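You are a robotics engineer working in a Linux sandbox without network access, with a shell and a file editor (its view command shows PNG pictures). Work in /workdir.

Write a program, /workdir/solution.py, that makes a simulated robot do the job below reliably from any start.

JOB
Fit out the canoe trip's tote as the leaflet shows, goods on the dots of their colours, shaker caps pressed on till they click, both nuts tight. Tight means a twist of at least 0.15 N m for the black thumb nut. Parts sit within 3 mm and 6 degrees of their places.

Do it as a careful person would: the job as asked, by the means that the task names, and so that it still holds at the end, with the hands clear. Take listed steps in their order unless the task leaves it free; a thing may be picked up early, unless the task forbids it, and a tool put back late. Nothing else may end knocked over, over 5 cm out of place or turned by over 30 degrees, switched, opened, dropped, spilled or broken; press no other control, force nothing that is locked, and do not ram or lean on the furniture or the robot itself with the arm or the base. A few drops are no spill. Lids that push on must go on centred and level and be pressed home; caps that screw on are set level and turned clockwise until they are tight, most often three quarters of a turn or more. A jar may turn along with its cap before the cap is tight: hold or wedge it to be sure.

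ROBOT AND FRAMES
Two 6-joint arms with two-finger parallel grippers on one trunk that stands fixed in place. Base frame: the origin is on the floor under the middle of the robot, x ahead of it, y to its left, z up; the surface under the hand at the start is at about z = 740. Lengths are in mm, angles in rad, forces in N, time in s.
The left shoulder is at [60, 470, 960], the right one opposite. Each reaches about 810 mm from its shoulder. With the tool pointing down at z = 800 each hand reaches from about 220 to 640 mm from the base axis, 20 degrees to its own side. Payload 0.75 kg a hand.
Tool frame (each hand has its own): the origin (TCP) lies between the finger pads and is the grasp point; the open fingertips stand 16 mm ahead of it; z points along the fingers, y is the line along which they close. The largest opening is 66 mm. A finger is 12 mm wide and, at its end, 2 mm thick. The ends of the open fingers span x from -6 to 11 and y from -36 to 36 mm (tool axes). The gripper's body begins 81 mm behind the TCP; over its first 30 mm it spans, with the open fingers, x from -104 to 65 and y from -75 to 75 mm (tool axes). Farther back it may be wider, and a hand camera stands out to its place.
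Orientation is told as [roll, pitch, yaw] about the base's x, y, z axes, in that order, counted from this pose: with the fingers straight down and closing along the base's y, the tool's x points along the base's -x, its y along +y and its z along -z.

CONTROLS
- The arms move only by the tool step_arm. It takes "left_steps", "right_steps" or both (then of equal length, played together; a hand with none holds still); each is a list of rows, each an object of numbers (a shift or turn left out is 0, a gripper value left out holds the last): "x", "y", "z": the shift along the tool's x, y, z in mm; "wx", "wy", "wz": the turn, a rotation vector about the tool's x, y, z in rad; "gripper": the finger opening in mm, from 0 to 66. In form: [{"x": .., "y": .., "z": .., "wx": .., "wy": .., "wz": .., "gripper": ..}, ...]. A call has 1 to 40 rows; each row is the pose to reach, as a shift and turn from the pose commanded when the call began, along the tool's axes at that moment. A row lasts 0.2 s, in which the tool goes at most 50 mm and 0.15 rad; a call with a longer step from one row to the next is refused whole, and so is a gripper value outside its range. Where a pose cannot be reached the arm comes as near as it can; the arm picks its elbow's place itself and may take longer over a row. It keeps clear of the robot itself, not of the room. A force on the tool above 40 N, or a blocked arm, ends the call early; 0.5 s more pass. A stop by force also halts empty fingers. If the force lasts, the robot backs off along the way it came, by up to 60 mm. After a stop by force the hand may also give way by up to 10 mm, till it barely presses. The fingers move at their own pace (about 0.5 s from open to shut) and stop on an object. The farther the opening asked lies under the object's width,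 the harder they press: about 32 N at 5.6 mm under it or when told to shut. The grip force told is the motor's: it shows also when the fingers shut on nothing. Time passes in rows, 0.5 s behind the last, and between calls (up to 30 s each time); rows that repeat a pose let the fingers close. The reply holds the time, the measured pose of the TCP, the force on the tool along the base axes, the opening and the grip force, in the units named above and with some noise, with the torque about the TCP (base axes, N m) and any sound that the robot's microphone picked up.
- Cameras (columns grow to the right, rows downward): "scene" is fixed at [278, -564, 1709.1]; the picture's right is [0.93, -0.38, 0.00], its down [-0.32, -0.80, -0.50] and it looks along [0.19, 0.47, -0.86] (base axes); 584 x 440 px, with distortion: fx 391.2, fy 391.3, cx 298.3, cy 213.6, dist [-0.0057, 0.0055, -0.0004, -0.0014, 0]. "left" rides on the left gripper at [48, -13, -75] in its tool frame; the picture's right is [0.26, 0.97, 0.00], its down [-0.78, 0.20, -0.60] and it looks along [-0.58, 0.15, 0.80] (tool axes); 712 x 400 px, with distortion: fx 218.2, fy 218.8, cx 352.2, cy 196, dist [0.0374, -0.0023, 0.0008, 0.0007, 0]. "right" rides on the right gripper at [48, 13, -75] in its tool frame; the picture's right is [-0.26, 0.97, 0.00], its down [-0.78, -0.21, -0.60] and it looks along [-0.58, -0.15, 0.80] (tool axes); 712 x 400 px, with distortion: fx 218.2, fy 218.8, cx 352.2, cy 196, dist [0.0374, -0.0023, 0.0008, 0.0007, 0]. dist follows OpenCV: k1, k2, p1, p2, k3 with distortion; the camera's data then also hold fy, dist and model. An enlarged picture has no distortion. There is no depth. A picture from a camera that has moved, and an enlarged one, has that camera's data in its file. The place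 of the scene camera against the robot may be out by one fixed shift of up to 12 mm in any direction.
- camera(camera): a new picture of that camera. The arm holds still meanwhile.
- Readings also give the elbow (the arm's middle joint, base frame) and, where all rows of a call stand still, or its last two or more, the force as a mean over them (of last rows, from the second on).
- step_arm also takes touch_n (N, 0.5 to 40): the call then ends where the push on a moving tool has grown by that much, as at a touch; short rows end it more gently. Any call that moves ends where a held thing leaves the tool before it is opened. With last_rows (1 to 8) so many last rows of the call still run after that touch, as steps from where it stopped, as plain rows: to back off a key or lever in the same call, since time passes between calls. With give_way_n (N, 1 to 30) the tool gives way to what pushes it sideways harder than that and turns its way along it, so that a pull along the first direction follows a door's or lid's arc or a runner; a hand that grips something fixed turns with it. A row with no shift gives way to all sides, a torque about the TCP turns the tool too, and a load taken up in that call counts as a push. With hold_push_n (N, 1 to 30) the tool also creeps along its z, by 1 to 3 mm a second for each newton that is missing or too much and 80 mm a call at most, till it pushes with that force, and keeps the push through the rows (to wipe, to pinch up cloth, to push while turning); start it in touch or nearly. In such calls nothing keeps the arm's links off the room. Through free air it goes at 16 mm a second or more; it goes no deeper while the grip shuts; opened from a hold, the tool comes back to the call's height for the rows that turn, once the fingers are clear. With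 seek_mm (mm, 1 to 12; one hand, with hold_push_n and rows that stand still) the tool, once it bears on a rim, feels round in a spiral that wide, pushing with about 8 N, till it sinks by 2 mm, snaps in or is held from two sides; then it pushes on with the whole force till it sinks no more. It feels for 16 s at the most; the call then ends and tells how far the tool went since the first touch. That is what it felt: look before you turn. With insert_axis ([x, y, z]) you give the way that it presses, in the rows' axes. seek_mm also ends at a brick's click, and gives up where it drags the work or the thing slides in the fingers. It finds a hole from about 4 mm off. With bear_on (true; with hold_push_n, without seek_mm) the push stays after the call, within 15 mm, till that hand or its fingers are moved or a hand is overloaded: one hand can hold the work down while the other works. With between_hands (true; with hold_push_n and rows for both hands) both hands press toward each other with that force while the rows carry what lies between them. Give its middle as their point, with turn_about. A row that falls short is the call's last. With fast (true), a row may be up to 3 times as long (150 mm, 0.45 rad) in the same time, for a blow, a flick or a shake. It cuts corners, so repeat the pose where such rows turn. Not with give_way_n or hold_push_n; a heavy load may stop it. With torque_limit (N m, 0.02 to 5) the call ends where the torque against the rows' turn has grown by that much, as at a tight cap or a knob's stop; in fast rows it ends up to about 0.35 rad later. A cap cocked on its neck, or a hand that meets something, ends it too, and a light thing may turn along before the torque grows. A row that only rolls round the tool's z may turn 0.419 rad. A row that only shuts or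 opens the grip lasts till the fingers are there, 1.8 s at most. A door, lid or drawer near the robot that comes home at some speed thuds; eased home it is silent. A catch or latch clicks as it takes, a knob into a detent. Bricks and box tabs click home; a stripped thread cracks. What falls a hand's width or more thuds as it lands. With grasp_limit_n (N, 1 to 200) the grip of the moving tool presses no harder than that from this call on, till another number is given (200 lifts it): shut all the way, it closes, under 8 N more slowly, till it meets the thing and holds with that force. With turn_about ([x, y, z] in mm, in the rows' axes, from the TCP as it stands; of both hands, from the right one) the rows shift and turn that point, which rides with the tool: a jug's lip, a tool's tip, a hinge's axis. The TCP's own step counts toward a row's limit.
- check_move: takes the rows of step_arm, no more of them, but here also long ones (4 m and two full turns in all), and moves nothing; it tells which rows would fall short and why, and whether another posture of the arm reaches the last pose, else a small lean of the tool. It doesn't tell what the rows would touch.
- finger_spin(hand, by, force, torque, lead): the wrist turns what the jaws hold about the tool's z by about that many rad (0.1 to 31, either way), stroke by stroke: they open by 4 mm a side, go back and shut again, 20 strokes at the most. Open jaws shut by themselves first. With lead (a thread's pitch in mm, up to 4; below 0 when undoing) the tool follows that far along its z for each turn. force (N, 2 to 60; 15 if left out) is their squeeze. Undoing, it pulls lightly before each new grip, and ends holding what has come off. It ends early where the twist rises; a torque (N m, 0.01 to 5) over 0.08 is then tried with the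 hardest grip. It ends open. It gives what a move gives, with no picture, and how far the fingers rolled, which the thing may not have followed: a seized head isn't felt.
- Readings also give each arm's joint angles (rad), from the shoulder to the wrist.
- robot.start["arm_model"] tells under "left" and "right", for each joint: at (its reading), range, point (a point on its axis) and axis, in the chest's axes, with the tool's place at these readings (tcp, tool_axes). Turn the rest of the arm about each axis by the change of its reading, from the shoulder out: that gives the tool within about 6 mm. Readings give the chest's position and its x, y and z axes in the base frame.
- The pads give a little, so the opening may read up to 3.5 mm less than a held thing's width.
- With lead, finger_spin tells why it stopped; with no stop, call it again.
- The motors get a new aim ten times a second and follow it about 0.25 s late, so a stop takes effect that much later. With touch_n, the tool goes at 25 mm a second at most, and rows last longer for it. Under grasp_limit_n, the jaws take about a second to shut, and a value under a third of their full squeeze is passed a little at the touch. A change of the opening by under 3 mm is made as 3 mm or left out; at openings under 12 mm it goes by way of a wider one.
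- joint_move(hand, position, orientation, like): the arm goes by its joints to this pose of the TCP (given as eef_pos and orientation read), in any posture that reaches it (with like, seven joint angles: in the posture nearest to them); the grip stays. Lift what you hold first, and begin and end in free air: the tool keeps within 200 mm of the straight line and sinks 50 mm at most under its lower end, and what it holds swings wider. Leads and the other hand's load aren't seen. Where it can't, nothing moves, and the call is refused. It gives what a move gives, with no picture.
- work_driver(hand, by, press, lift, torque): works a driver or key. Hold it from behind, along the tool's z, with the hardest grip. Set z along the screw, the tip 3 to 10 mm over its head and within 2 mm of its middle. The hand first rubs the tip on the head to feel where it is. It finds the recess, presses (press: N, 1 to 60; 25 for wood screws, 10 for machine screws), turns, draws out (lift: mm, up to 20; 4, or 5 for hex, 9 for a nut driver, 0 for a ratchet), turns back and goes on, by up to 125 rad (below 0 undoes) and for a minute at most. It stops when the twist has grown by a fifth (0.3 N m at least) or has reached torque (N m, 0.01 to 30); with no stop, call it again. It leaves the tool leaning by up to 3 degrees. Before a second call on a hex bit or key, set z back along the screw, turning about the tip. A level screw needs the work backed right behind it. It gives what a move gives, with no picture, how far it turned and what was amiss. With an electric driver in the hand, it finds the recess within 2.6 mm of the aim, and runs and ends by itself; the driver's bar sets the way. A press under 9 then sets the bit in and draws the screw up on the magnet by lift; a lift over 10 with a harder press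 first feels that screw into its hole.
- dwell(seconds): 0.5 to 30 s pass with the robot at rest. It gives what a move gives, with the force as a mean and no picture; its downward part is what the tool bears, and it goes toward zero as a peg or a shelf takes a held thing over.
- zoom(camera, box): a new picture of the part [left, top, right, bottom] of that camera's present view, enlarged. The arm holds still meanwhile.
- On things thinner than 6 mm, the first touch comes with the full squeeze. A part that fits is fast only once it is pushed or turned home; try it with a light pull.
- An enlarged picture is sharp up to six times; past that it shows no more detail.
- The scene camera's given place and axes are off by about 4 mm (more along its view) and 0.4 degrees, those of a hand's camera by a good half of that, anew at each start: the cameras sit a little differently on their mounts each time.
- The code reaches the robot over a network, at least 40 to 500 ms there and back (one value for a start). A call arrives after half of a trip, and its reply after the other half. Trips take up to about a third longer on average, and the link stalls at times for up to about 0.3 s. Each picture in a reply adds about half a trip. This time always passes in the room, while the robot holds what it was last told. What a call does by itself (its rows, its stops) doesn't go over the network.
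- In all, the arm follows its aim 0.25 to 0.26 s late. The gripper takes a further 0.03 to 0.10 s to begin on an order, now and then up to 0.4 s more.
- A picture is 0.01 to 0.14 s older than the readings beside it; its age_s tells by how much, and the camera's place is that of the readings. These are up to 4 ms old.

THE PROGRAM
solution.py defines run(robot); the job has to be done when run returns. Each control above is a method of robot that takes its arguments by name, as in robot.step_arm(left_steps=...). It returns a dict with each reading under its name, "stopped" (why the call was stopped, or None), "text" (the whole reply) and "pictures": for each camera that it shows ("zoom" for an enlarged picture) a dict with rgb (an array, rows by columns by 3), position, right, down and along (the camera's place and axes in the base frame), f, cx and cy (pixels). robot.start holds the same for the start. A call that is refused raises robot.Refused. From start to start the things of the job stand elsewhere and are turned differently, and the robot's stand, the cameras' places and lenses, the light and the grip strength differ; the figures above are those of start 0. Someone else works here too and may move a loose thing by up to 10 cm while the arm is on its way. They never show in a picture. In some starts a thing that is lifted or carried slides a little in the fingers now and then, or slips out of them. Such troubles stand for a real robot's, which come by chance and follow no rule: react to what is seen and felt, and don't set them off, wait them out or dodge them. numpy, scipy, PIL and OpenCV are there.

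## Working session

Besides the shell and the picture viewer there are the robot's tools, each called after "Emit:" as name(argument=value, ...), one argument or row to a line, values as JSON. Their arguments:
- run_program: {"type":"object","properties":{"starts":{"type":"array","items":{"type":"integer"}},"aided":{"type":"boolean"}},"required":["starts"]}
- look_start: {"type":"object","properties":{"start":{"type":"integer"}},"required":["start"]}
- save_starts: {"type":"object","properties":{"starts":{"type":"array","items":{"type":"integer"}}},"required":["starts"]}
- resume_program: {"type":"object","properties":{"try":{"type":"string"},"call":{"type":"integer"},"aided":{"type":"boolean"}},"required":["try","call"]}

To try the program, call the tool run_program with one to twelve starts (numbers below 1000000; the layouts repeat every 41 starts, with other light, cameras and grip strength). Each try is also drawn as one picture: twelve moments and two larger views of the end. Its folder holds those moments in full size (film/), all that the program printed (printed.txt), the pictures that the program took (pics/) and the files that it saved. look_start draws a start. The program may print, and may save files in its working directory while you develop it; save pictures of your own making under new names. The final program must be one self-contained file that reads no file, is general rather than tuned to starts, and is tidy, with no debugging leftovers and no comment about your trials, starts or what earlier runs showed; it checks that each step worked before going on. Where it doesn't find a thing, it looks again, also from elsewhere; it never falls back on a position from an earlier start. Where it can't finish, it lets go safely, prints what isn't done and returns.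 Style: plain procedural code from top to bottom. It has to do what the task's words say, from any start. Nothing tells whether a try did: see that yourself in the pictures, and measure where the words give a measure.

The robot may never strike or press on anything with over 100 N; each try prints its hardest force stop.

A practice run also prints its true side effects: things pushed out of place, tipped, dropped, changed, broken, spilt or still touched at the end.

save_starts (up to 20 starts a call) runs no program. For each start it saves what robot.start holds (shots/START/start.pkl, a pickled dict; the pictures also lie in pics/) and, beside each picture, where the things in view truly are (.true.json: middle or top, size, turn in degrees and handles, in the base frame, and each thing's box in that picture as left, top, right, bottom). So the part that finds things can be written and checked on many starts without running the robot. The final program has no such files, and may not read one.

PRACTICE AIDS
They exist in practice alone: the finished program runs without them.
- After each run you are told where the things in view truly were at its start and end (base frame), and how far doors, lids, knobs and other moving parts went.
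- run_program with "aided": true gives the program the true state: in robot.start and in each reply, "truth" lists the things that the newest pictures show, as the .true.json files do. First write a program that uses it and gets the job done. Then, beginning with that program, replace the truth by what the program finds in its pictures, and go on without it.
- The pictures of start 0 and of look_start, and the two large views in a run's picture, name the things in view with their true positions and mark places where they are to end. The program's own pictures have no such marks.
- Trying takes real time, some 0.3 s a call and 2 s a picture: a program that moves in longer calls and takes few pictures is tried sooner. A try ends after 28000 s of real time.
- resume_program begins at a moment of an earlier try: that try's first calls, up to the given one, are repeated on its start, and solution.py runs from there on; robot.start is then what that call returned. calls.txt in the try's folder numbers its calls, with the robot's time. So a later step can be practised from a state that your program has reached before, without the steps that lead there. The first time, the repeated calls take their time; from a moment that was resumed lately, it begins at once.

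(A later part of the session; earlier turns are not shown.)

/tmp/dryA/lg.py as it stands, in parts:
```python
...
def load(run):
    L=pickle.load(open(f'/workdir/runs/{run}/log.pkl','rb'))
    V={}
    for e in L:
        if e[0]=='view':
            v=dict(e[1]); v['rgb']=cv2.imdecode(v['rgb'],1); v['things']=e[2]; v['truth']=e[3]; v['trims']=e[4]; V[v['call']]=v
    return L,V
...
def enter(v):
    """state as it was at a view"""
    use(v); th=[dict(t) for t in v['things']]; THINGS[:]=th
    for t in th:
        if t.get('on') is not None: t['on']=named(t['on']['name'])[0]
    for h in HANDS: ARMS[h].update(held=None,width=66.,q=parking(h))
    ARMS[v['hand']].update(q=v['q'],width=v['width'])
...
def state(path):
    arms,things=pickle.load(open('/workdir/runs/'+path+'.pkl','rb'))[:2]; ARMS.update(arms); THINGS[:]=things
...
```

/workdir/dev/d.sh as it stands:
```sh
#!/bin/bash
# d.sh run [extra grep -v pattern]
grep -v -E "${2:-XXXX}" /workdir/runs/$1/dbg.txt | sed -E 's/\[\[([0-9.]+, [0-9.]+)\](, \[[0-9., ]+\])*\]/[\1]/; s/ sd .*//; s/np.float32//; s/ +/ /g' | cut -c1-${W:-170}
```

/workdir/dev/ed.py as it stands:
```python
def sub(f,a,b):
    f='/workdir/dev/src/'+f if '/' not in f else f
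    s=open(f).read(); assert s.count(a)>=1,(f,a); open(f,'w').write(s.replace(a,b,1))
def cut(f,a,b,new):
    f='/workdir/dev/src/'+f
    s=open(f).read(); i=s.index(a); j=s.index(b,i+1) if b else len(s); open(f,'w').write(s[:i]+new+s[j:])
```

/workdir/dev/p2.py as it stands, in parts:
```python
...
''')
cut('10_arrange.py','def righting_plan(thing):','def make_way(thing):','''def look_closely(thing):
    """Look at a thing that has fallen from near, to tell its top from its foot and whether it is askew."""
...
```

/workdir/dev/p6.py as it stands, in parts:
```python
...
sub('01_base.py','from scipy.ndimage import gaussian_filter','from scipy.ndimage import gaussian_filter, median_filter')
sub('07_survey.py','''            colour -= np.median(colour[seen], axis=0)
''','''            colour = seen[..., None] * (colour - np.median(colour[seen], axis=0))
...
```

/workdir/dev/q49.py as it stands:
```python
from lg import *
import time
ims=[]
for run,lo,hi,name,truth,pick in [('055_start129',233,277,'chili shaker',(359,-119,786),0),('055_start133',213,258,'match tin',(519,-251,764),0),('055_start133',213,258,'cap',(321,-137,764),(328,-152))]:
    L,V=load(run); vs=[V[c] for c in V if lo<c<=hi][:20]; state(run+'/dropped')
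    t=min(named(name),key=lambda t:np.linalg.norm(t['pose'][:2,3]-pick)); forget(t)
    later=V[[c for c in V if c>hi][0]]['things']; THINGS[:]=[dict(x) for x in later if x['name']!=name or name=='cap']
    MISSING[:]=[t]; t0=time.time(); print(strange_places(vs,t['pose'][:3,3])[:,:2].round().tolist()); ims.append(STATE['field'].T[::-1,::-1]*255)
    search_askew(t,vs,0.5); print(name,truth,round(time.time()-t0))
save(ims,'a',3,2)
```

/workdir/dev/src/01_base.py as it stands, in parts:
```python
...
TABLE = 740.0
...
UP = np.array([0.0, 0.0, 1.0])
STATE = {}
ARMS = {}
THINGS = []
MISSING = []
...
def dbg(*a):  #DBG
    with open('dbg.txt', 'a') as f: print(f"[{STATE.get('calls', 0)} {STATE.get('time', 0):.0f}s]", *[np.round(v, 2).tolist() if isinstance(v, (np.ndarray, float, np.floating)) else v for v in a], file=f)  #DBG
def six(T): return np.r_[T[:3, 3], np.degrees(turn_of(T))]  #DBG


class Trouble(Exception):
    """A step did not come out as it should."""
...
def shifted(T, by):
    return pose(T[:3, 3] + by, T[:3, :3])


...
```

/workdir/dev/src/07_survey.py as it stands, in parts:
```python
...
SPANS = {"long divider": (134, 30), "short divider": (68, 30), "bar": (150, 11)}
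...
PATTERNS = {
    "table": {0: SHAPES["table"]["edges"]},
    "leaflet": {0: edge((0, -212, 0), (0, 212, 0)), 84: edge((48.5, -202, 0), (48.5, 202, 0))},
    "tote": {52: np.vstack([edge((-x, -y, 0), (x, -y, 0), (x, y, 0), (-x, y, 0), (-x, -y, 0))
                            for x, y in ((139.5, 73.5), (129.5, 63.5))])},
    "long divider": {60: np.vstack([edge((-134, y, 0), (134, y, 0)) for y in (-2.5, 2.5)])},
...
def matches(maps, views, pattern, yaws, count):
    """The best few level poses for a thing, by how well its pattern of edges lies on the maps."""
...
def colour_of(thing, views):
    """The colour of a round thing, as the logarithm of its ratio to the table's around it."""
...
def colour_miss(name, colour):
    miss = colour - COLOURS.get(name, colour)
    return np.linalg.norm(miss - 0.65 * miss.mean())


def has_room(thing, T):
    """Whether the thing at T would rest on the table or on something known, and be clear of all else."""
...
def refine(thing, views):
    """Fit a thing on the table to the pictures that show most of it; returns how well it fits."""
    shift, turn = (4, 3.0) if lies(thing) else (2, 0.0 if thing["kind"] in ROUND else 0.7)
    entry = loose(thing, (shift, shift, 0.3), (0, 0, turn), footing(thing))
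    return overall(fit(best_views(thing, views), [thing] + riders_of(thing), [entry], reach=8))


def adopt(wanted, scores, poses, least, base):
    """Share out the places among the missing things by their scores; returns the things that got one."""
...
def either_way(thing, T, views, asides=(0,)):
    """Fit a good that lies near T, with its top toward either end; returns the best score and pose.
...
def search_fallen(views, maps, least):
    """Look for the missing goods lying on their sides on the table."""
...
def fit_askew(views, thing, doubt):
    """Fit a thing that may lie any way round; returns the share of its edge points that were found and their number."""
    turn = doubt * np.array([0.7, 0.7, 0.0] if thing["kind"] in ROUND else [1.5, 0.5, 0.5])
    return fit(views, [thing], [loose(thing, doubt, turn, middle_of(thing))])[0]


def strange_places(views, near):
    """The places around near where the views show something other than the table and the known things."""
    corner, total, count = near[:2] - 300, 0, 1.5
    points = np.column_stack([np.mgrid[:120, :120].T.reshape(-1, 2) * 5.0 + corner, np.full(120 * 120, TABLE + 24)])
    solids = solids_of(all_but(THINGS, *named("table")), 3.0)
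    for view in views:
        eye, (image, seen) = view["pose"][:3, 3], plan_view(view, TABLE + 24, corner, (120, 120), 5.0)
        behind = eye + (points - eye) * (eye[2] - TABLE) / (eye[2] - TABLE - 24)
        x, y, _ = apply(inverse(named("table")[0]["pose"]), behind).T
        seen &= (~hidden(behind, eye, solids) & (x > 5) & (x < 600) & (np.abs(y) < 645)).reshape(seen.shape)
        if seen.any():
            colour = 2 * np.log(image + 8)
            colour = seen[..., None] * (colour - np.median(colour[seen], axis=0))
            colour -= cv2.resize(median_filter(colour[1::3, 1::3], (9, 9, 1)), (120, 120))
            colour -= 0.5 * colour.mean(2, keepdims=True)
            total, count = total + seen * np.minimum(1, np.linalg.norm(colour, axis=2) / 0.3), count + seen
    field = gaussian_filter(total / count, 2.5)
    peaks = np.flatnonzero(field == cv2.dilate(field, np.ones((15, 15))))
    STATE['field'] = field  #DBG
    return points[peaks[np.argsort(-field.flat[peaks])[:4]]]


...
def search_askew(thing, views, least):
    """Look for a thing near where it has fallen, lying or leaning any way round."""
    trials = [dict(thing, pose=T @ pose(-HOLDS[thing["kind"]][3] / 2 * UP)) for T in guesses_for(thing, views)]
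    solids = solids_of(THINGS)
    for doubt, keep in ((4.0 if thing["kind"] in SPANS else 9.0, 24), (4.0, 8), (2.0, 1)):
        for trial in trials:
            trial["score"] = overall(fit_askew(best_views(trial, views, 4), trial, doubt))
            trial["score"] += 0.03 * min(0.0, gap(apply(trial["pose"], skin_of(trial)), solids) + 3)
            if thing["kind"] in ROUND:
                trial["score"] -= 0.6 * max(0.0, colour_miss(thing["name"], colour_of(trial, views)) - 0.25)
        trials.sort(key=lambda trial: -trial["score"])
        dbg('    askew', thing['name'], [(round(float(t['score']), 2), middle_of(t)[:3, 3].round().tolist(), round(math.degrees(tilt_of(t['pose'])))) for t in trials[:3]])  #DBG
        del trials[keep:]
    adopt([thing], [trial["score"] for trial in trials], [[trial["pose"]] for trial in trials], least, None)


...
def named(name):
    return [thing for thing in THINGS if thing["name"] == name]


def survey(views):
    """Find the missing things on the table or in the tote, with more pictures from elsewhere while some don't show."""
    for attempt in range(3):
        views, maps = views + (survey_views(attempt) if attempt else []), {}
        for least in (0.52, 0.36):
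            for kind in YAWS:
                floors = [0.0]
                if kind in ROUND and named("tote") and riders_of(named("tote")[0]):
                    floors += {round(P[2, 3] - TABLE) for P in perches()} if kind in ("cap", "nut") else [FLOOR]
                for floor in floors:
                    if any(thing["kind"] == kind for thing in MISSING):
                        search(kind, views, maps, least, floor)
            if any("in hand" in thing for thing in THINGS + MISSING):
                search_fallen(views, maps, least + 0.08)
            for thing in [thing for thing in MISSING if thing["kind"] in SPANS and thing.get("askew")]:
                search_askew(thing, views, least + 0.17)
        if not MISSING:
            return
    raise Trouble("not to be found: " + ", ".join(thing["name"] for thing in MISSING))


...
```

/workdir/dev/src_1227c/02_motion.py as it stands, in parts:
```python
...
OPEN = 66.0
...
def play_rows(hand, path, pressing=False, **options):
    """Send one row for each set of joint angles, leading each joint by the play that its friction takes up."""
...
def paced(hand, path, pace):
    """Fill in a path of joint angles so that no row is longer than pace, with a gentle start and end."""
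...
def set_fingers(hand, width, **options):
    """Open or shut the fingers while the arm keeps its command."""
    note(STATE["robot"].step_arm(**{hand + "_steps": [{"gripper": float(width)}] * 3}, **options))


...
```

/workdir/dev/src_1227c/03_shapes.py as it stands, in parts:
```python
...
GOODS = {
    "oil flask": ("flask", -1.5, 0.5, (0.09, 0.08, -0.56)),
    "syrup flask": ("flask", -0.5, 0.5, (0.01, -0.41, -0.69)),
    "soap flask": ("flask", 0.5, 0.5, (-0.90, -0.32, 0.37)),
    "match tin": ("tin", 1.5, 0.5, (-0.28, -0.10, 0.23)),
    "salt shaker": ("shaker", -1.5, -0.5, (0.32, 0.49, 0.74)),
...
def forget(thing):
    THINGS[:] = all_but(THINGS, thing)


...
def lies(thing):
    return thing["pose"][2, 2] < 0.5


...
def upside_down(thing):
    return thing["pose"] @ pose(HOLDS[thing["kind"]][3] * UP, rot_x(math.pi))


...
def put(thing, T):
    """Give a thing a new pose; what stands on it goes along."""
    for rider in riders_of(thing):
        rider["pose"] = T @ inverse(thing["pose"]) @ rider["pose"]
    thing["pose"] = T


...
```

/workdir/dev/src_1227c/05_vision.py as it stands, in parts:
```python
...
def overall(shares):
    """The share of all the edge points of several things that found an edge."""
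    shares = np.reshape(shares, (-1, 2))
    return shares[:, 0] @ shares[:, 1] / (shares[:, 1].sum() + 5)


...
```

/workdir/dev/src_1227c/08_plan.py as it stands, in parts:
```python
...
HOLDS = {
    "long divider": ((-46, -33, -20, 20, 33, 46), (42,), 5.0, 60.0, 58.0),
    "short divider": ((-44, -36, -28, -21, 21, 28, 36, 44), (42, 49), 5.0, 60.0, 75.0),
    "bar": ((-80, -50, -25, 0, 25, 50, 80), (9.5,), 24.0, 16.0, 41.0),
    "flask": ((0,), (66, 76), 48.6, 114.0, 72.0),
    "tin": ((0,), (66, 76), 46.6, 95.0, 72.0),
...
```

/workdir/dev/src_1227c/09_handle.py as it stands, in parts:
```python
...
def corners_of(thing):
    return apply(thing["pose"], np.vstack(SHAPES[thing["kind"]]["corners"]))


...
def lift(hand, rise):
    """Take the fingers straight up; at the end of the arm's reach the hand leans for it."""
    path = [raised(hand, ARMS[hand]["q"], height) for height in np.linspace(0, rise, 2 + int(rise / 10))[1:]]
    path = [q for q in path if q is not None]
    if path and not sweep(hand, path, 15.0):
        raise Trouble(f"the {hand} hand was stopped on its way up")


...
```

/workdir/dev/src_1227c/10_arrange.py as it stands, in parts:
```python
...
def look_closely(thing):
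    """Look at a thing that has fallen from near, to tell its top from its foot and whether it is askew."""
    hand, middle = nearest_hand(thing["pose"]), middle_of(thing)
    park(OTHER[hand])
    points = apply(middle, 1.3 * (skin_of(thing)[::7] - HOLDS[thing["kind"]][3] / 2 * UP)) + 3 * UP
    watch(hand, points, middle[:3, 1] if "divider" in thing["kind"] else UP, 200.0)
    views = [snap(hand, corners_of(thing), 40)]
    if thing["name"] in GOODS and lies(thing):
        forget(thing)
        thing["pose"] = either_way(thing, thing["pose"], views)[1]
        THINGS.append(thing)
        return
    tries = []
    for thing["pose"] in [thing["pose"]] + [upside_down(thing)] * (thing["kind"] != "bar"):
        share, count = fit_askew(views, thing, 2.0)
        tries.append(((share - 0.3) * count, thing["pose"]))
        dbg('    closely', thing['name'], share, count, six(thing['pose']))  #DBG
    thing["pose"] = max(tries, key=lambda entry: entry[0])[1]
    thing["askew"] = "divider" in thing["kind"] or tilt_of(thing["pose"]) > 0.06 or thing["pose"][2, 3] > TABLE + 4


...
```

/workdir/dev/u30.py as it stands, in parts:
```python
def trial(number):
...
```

View /workdir/pics/a.png

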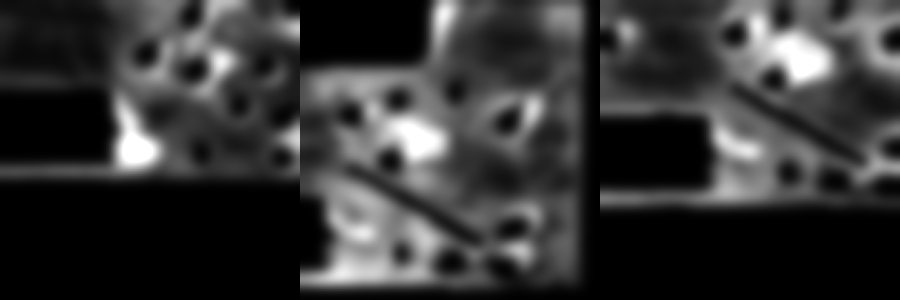

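```bash
cd /workdir/dev; W=200 ./d.sh 055_start129 'settle|lower|dots|sight|calib' | awk '/KEEP dropped/{f=1} f' | grep -E 'search (shaker|tin|flask)|either|TROUBLE|closely|askew|pick up|hand over' | head -60
```

```text
[233 470s] TROUBLE forced ['carry_out', 'once']
[276 526s] search flask 0.0 [0.699999988079071, 0.6399999856948853, 0.6100000143051147]
[276 526s] search shaker 0.0 [0.7099999785423279, 0.6200000047683716, 0.6200000047683716]
[276 526s] search tin 0.0 [0.5199999809265137]
[276 526s] either way chili shaker 0.43 other 0.4 [364.46, -110.81] [-0.03, 1.0] 0.15
[276 526s] either way chili shaker 0.26 other 0.19 [533.84, 454.89] [-1.0, -0.02] 0.8
[276 526s] either way chili shaker 0.2 other 0.2 [347.75, 627.11] [0.02, 1.0] 0.87
[276 526s] either way chili shaker 0.27 other 0.15 [327.32, -526.2] [-0.01, -1.0] 0.94
[276 526s] either way chili shaker 0.35 other 0.26 [336.84, 174.8] [-0.01, -1.0] 1.0
[276 526s] either way chili shaker 0.3 other 0.25 [433.54, 236.3] [0.06, 1.0] 0.42
[276 526s] either way chili shaker 0.31 other 0.21 [329.6, -367.13] [-0.02, -1.0] 1.31
[276 526s] askew long divider [(np.float64(0.81), [527.0, 231.0, 756.0]), (np.float64(0.79), [527.0, 231.0, 755.0]), (np.float64(0.79), [527.0, 231.0, 755.0]), (np.float64(0.78), [527.0, 231.0, 755.0]
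[276 526s] search shaker 0.0 []
[276 526s] either way chili shaker 0.43 other 0.4 [364.46, -110.81] [-0.03, 1.0] 0.15
[276 526s] either way chili shaker 0.26 other 0.19 [533.84, 454.89] [-1.0, -0.02] 0.8
[276 526s] either way chili shaker 0.2 other 0.2 [347.75, 627.11] [0.02, 1.0] 0.87
[276 526s] either way chili shaker 0.27 other 0.15 [327.32, -526.2] [-0.01, -1.0] 0.94
[276 526s] either way chili shaker 0.35 other 0.26 [336.84, 174.8] [-0.01, -1.0] 1.04
[276 526s] either way chili shaker 0.32 other 0.27 [433.52, 236.36] [0.06, 1.0] 0.37
[276 526s] either way chili shaker 0.31 other 0.21 [329.6, -367.13] [-0.02, -1.0] 1.31
[318 609s] search shaker 0.0 []
[318 609s] either way chili shaker 0.52 other 0.42 [365.37, -121.46] [0.02, -1.0] 0.45
[318 609s] either way chili shaker 0.25 other 0.21 [499.63, 457.47] [-1.0, 0.01] 0.78
[318 609s] either way chili shaker 0.29 other 0.15 [326.74, -534.11] [-0.01, -1.0] 0.85
[318 609s] either way chili shaker 0.26 other 0.25 [348.05, 649.96] [0.01, 1.0] 0.82
[318 609s] either way chili shaker 0.32 other 0.23 [330.09, -331.04] [-0.02, -1.0] 0.86
[318 609s] either way chili shaker 0.43 other 0.32 [336.5, 174.22] [-0.02, -1.0] 1.19
[318 609s] either way chili shaker 0.26 other 0.2 [342.04, 469.93] [-0.01, -1.0] 0.84
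[318 609s] search shaker 0.0 []
[318 609s] either way chili shaker 0.52 other 0.42 [365.37, -121.46] [0.02, -1.0] 0.45
[318 609s] either way chili shaker 0.25 other 0.21 [499.63, 457.47] [-1.0, 0.01] 0.78
[318 609s] either way chili shaker 0.29 other 0.15 [326.74, -534.11] [-0.01, -1.0] 0.85
[318 609s] either way chili shaker 0.26 other 0.25 [348.05, 649.96] [0.01, 1.0] 0.82
[318 609s] either way chili shaker 0.32 other 0.23 [330.09, -331.04] [-0.02, -1.0] 0.86
[318 609s] either way chili shaker 0.43 other 0.32 [336.5, 174.22] [-0.02, -1.0] 1.19
[318 609s] either way chili shaker 0.26 other 0.2 [342.04, 469.93] [-0.01, -1.0] 0.84
[360 692s] search shaker 0.0 []
[360 692s] either way chili shaker 0.4 other 0.36 [365.48, -121.45] [0.02, -1.0] 0.39
[360 692s] either way chili shaker 0.24 other 0.21 [500.3, 457.42] [-1.0, 0.01] 0.77
[360 692s] either way chili shaker 0.31 other 0.28 [437.87, 223.73] [0.09, 1.0] 0.41
[360 692s] either way chili shaker 0.26 other 0.19 [341.89, 467.92] [-0.01, -1.0] 0.85
[360 692s] either way chili shaker 0.26 other 0.2 [341.98, 465.29] [-0.01, -1.0] 0.88
[360 692s] either way chili shaker 0.28 other 0.2 [326.33, -364.41] [-0.02, -1.0] 0.9
[360 692s] either way chili shaker 0.16 other 0.13 [338.53, 505.27] [-0.06, -1.0] 1.16
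[360 692s] search shaker 0.0 []
[360 692s] either way chili shaker 0.4 other 0.36 [365.48, -121.45] [0.02, -1.0] 0.39
[360 692s] either way chili shaker 0.24 other 0.21 [500.3, 457.42] [-1.0, 0.01] 0.77
[360 692s] either way chili shaker 0.31 other 0.28 [437.87, 223.73] [0.09, 1.0] 0.41
[360 692s] either way chili shaker 0.26 other 0.19 [341.89, 467.92] [-0.01, -1.0] 0.85
[360 692s] either way chili shaker 0.26 other 0.2 [341.98, 465.29] [-0.01, -1.0] 0.88
[360 692s] either way chili shaker 0.28 other 0.2 [326.33, -364.41] [-0.02, -1.0] 0.9
[360 692s] either way chili shaker 0.16 other 0.13 [338.53, 505.27] [-0.06, -1.0] 1.16
[360 692s] TROUBLE not to be found: chili shaker ['carry_out', 'find_again', 'survey']
[402 776s] search flask 0.0 [0.699999988079071, 0.6499999761581421, 0.6200000047683716]
[402 776s] search shaker 0.0 [0.699999988079071, 0.6299999952316284, 0.6100000143051147]
[402 776s] search tin 0.0 []
[402 776s] either way chili shaker 0.41 other 0.39 [365.05, -128.34] [-0.01, 1.0] 0.11
[402 776s] either way match tin 0.41 other 0.4 [363.72, -108.5] [0.05, -1.0] 0.8
[402 776s] either way chili shaker 0.22 other 0.19 [517.43, 410.56] [1.0, -0.03] 0.76
[402 776s] either way match tin 0.28 other 0.27 [527.76, 410.9] [1.0, -0.02] 0.19
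```

```bash
cd /workdir/dev; W=200 ./d.sh 055_start129 'settle|lower|dots|sight|calib' | awk '/KEEP dropped/{f=1} f' | grep -E 'search (shaker|tin)|TROUBLE|closely|pick up|hand over' | sed -n '8,50p' | cut -c1-150; cat > q51.py <<'E'
from lg import *
L,V=load('055_start129'); vs=[V[c] for c in V if 360<c<=402][:20]; enter(V[[c for c in V if c>402][0]])
state('055_start129/dropped'); t=named('match tin')[0]; print(t['pose'][:3,3], [e['centre'] for v in vs for e in v['truth'] if 'tin' in e['name']][:1])
maps={}
print([(round(float(s),2),T[:2,3]) for s,T in matches(maps,vs,PATTERNS['tin'],[0.],12)])
tr=dict(t); forget(t); print(has_room(tr,tr['pose']),refine(tr,vs),colour_of(tr,vs),colour_miss('match tin',colour_of(tr,vs)))
E
python3 q51.py
```

```text
[360 692s] search shaker 0.0 []
[360 692s] TROUBLE not to be found: chili shaker ['carry_out', 'find_again', 'survey']
[402 776s] search shaker 0.0 [0.699999988079071, 0.6299999952316284, 0.6100000143051147]
[402 776s] search tin 0.0 []
[402 776s] search shaker 0.0 []
[402 776s] search tin 0.0 [0.5199999809265137]
[444 859s] search shaker 0.0 []
[444 859s] search shaker 0.0 []
[486 942s] search shaker 0.0 []
[486 942s] search shaker 0.0 []
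[486 942s] TROUBLE not to be found: chili shaker ['carry_out', 'find_again', 'survey']
[528 1026s] search shaker 0.0 [0.7099999785423279, 0.6200000047683716, 0.6200000047683716]
[528 1026s] search tin 0.0 [0.5199999809265137]
[528 1026s] search shaker 0.0 []
[570 1109s] search shaker 0.0 []
[570 1109s] search shaker 0.0 [0.39]
[572 1142s] closely cap 0.699999988079071 166 [360.03, -267.72, 739.77, -0.3, -0.03, 20.14]
[572 1142s] closely cap 0.44999998807907104 197 [359.7, -267.6, 751.84, 176.94, 31.43, 0.92]
[574 1144s] closely cap 0.6000000238418579 166 [455.51, -342.88, 741.56, 2.95, 3.3, 20.14]
[574 1144s] closely cap 0.7599999904632568 197 [455.54, -342.99, 752.11, -176.05, -31.27, -0.46]
[574 1144s] pick up cap right [1.3, 0.75, -6.0, -0.0, -0.0, -150.0] 47.6 [457.01, -343.38, 758.11, -15.46, -179.3, -1.94]
[583 1158s] hand over right cap [0.87, 0.67, -3.75, -0.43, -0.27, -149.98] [0.75, -1.3, 20.0, 90.0, 155.88, -0.0] [0.51, 0.87, 1.22, 2.02, 1.88, -0.66
[604 1211s] closely nut 0.7699999809265137 157 [413.4, 560.12, 739.69, -0.43, -0.81, -36.08]
[604 1211s] closely nut 0.7200000286102295 122 [413.68, 559.75, 754.54, -171.02, 55.71, 1.79]
[606 1216s] closely long divider 0.8100000023841858 536 [525.86, 203.43, 744.03, 1.45, 95.34, 151.38]
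[606 1216s] closely long divider 0.6000000238418579 541 [527.11, 257.7, 769.41, -1.82, -151.37, 95.93]
[611 1228s] closely chili shaker 0.2800000011920929 344 [355.73, -113.75, 738.85, -2.56, 1.69, 42.68]
[611 1228s] closely chili shaker 0.28999999165534973 207 [357.98, -114.31, 823.23, -167.62, -65.5, 2.15]
[611 1228s] pick up chili shaker right [-0.53, 0.31, 13.91, 15.69, -4.2, 149.29] 47.8 [357.48, -115.01, 809.33, -101.37, 138.07, 11.22]
[613 1232s] TROUBLE the chili shaker isn't where it was ['carry_out', 'set_right', 'pick_up', 'grasp', 'look_before_grasp']
[657 1291s] search shaker 0.0 [0.7099999785423279, 0.6200000047683716, 0.6200000047683716]
[657 1291s] search tin 0.0 []
[657 1291s] search shaker 0.0 []
[657 1291s] search tin 0.0 [0.5]
[699 1374s] search shaker 0.0 []
[699 1374s] search shaker 0.0 [0.38]
[701 1407s] closely long divider 0.8100000023841858 532 [526.12, 203.58, 743.51, -63.78, 0.97, -1.18]
[701 1407s] closely long divider 0.6000000238418579 551 [527.47, 257.7, 769.58, 115.38, -1.39, -0.96]
[705 1418s] closely chili shaker 0.28999999165534973 354 [356.03, -113.65, 739.47, -2.43, 1.57, 42.72]
[705 1418s] closely chili shaker 0.36000001430511475 204 [357.52, -113.16, 818.96, 167.1, 65.37, -1.77]
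[705 1418s] pick up chili shaker right [-0.53, 0.31, 13.91, 15.69, -4.2, 149.29] 47.8 [357.14, -113.96, 805.06, -101.48, 137.96, 10.29]
[707 1422s] TROUBLE the chili shaker isn't where it was ['carry_out', 'set_right', 'pick_up', 'grasp', 'look_before_grasp']
[751 1481s] search shaker 0.0 [0.699999988079071, 0.6200000047683716, 0.6000000238418579]Traceback (most recent call last):
  File "/workdir/dev/q51.py", line 3, in <module>
    state('055_start129/dropped'); t=named('match tin')[0]; print(t['pose'][:3,3], [e['centre'] for v in vs for e in v['truth'] if 'tin' in e['name']][:1])
                                                                                                                     ~^^^^^^^^^
TypeError: 'NoneType' object is not iterable
```

```bash
cd /workdir/runs; grep -h -A2 -E '!!.*(slip|left the|leaves|no longer|lost)' 04[3-9]_*/dbg.txt 05[0-3]_*/dbg.txt | grep -E '!!|TROUBLE' | cut -c1-210 | sed -E "s/'carry_out', //" | head -50
```

```text
[381 844s]   !! left ['heard: thud', 'stopped in row 8 (left hand): the held thing left the tool; the commanded pose is now the measured one']
[381 844s] TROUBLE the left hand was stopped on its way ['put_good', 'travel', 'follow']
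[529 1047s]   !! left ['stopped in row 5 (left hand): the held thing left the tool; the commanded pose is now the measured one']
[529 1047s] TROUBLE the left hand was stopped on its way ['put_good', 'travel', 'follow']
[584 1134s]   !! left ['stopped in row 5 (left hand): the held thing left the tool; the commanded pose is now the measured one']
[584 1134s] TROUBLE the left hand was stopped on its way ['put_good', 'travel', 'follow']
[362 727s]   !! right ['heard: thud', 'stopped in row 8 (right hand): the held thing left the tool; the commanded pose is now the measured one']
[362 727s] TROUBLE the right hand was stopped on its way ['put_good', 'fetch', 'set_down', 'travel', 'follow']
[416 823s]   !! right ['heard: thud', 'stopped in row 27 (right hand): the held thing left the tool; the commanded pose is now the measured one']
[416 823s] TROUBLE the right hand was stopped on its way ['put_good', 'fetch', 'set_down', 'travel', 'follow']
[305 542s]   !! right ['heard: thud', 'stopped in row 32 (right hand): the held thing left the tool; the commanded pose is now the measured one']
[305 542s] TROUBLE the right hand was stopped on its way ['put_good', 'fetch', 'set_down', 'travel', 'follow']
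[633 1226s]   !! left ['stopped in row 1 (left hand): the held thing left the tool; the commanded pose is now the measured one']
[633 1226s] TROUBLE the left hand was stopped on its way ['put_bar', 'slot_in', 'travel', 'follow']
[62 644s]   !! right ['stopped in row 5 (right hand): the held thing left the tool; the commanded pose is now the measured one']
[62 644s] TROUBLE the right hand was stopped on its way ['put_good', 'fetch', 'set_down', 'travel', 'follow']
[988 2082s]   !! left ['stopped in row 4 (left hand): the held thing left the tool; the commanded pose is now the measured one']
[231 390s]   !! left ['heard: thud', 'stopped in row 8 (left hand): the held thing left the tool; the commanded pose is now the measured one']
[231 390s] TROUBLE the left hand was stopped on its way ['put_long_divider', 'slot_in', 'travel', 'follow']
[257 454s]   !! right ['stopped in row 6 (right hand): the held thing left the tool; the commanded pose is now the measured one']
[257 454s] TROUBLE the right hand was stopped on its way up ['put_good', 'fetch', 'take', 'lift']
[938 1770s]   !! right ['stopped in row 3 (right hand): the held thing left the tool; the commanded pose is now the measured one']
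[1103 2065s]   !! left ['stopped in row 3 (left hand): the held thing left the tool; the commanded pose is now the measured one']
[1145 2127s]   !! left ['stopped in row 4 (left hand): the held thing left the tool; the commanded pose is now the measured one']
[98 216s]   !! left ['stopped in row 40 (left hand): the held thing left the tool; the commanded pose is now the measured one']
[98 216s] TROUBLE the left hand was stopped on its way ['arrange', 'move_aside', 'set_down', 'travel', 'follow']
[434 911s]   !! right ['stopped in row 4 (right hand): the held thing left the tool; the commanded pose is now the measured one']
[434 911s] TROUBLE the right hand was stopped on its way ['put_good', 'travel', 'follow']
```

```bash
cd /workdir/dev; cat > p7.py <<'E'
from ed import *
sub('07_survey.py','''    field = gaussian_filter(total / count, 2.5)
''','''    field = gaussian_filter(total / count, 2.5) / (1 + ((points - near) ** 2).sum(1).reshape(120, 120) / 400 ** 2)
''')
sub('07_survey.py','''            if any("in hand" in thing for thing in THINGS + MISSING):
                search_fallen(views, maps, least + 0.08)
            for thing in [thing for thing in MISSING if thing["kind"] in SPANS and thing.get("askew")]:
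                search_askew(thing, views, least + 0.17)
''','''            if any("in hand" in thing for thing in THINGS + MISSING):
                search_fallen(views, maps, least + 0.08)
                for thing in [thing for thing in MISSING if thing["kind"] in HOLDS]:
                    if thing.get("askew") or least < 0.5:
                        search_askew(thing, views, least + (0.17 if thing["kind"] in SPANS else 0.1))
''')
sub('07_survey.py','''    adopt([thing], [trial["score"] for trial in trials], [[trial["pose"]] for trial in trials], least, None)
''','''    if adopt([thing], [trial["score"] for trial in trials], [[trial["pose"]] for trial in trials], least, None):
        thing["askew"] = True
''')
cut('10_arrange.py','''    if thing["name"] in GOODS and lies(thing):
        forget(thing)''','''    thing["askew"] = "divider" in''','''    starts, tries = [thing["pose"]] + [upside_down(thing)] * (thing["kind"] != "bar"), []
    if thing["name"] in GOODS and lies(thing):
        forget(thing)
        starts = [either_way(thing, thing["pose"], views)[1]]
        THINGS.append(thing)
    for thing["pose"] in starts:
        share, count = fit_askew(views, thing, 2.0)
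        tries.append(((share - 0.3) * count, share, thing["pose"]))
        dbg('    closely', thing['name'], share, count, six(thing['pose']))  #DBG
    _, share, thing["pose"] = max(tries, key=lambda entry: entry[0])
    if share < 0.4:
        raise Trouble(f"the {thing['name']} isn't where it seemed to be")
''')
E
python3 p7.py
cat > u62.py <<'E'


plain_follow = follow
def follow(hand, legs):
    held, rng = ARMS[hand]['held'], STATE.setdefault('rng', np.random.default_rng(int(abs(STATE['robot'].start['left_eef_pos'][0]) * 10 + abs(STATE['robot'].start['right_eef_pos'][1]) * 1000)))
    if held is None or held['kind'] not in HOLDS or held.get('dropped') or rng.random() > CHANCE.get(held['kind'], 0.1):
        return plain_follow(hand, legs)
    rows = [q for path in legs for q in paced(hand, path, 25.0) + [path[-1]]]
    play_rows(hand, rows[:1 + rng.integers(len(rows))])
    set_fingers(hand, min(OPEN, ARMS[hand]['width'] + 8))
    held['dropped'] = True
    dbg('DROP', held['name'], six(held['pose']))
    ARMS[hand]['held'] = None
    lift(hand, 25)
    set_fingers(hand, 0)
    held['askew'] = True
    raise Trouble('harness drop')
CHANCE = {'long divider': 0.4, 'short divider': 0.2, 'bar': 0.3, 'nut': 0.15, 'cap': 0.12, 'flask': 0.07, 'shaker': 0.07, 'tin': 0.07}
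E
./build.sh "ulib.py u62.py"; python3 q49.py | grep -v '^\['| cut -c1-150
```

```text
2828 ../solution.py
    askew chili shaker [(0.8, [361.0, -123.0, 785.0], 39), (0.62, [362.0, -130.0, 779.0], 142), (0.55, [363.0, -129.0, 776.0], 138)]
    askew chili shaker [(0.83, [361.0, -123.0, 785.0], 38), (0.8, [360.0, -124.0, 785.0], 40), (0.79, [361.0, -123.0, 785.0], 38)]
    askew chili shaker [(0.82, [361.0, -123.0, 785.0], 38), (0.81, [360.0, -124.0, 786.0], 40), (0.81, [360.0, -124.0, 785.0], 40)]
chili shaker (359, -119, 786) 41
    askew match tin [(0.64, [520.0, -254.0, 760.0], 91), (0.51, [515.0, -264.0, 760.0], 90), (0.38, [519.0, -258.0, 761.0], 98)]
    askew match tin [(0.65, [520.0, -254.0, 760.0], 91), (0.51, [515.0, -264.0, 760.0], 90), (0.37, [508.0, -265.0, 790.0], 163)]
    askew match tin [(0.65, [520.0, -254.0, 760.0], 91), (0.51, [515.0, -264.0, 760.0], 90), (0.38, [516.0, -258.0, 766.0], 104)]
match tin (519, -251, 764) 40
    askew cap [(0.67, [321.0, -138.0, 757.0], 90), (0.45, [321.0, -138.0, 756.0], 89), (0.43, [325.0, -140.0, 762.0], 69)]
    askew cap [(0.6, [321.0, -138.0, 757.0], 91), (0.51, [322.0, -139.0, 757.0], 85), (0.46, [321.0, -138.0, 757.0], 88)]
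    askew cap [(0.59, [321.0, -138.0, 757.0], 91), (0.49, [322.0, -138.0, 757.0], 86), (0.46, [321.0, -138.0, 757.0], 88)]
cap (321, -137, 764) 27
```

```bash
cd /workdir/dev; cat > p8.py <<'E'
from ed import *
sub('07_survey.py','''        for trial in trials:
            trial["score"] = overall(''','''        for trial in trials:
            put(trial, shifted(trial["pose"], max(0.0, TABLE - corners_of(trial)[:, 2].min()) * UP))
            trial["score"] = overall(''')
E
python3 p8.py; ./build.sh "ulib.py u62.py"; python3 q49.py | grep -v '^\['| cut -c1-150 | tail -4
```

```text
2829 ../solution.py
    askew cap [(0.67, [321.0, -138.0, 757.0], 90), (0.45, [321.0, -138.0, 756.0], 89), (0.43, [325.0, -140.0, 762.0], 69)]
    askew cap [(0.66, [321.0, -138.0, 757.0], 90), (0.5, [321.0, -138.0, 758.0], 88), (0.47, [321.0, -138.0, 757.0], 89)]
    askew cap [(0.66, [320.0, -138.0, 758.0], 90), (0.54, [321.0, -138.0, 760.0], 89), (0.53, [321.0, -138.0, 760.0], 88)]
cap (321, -137, 764) 28
```

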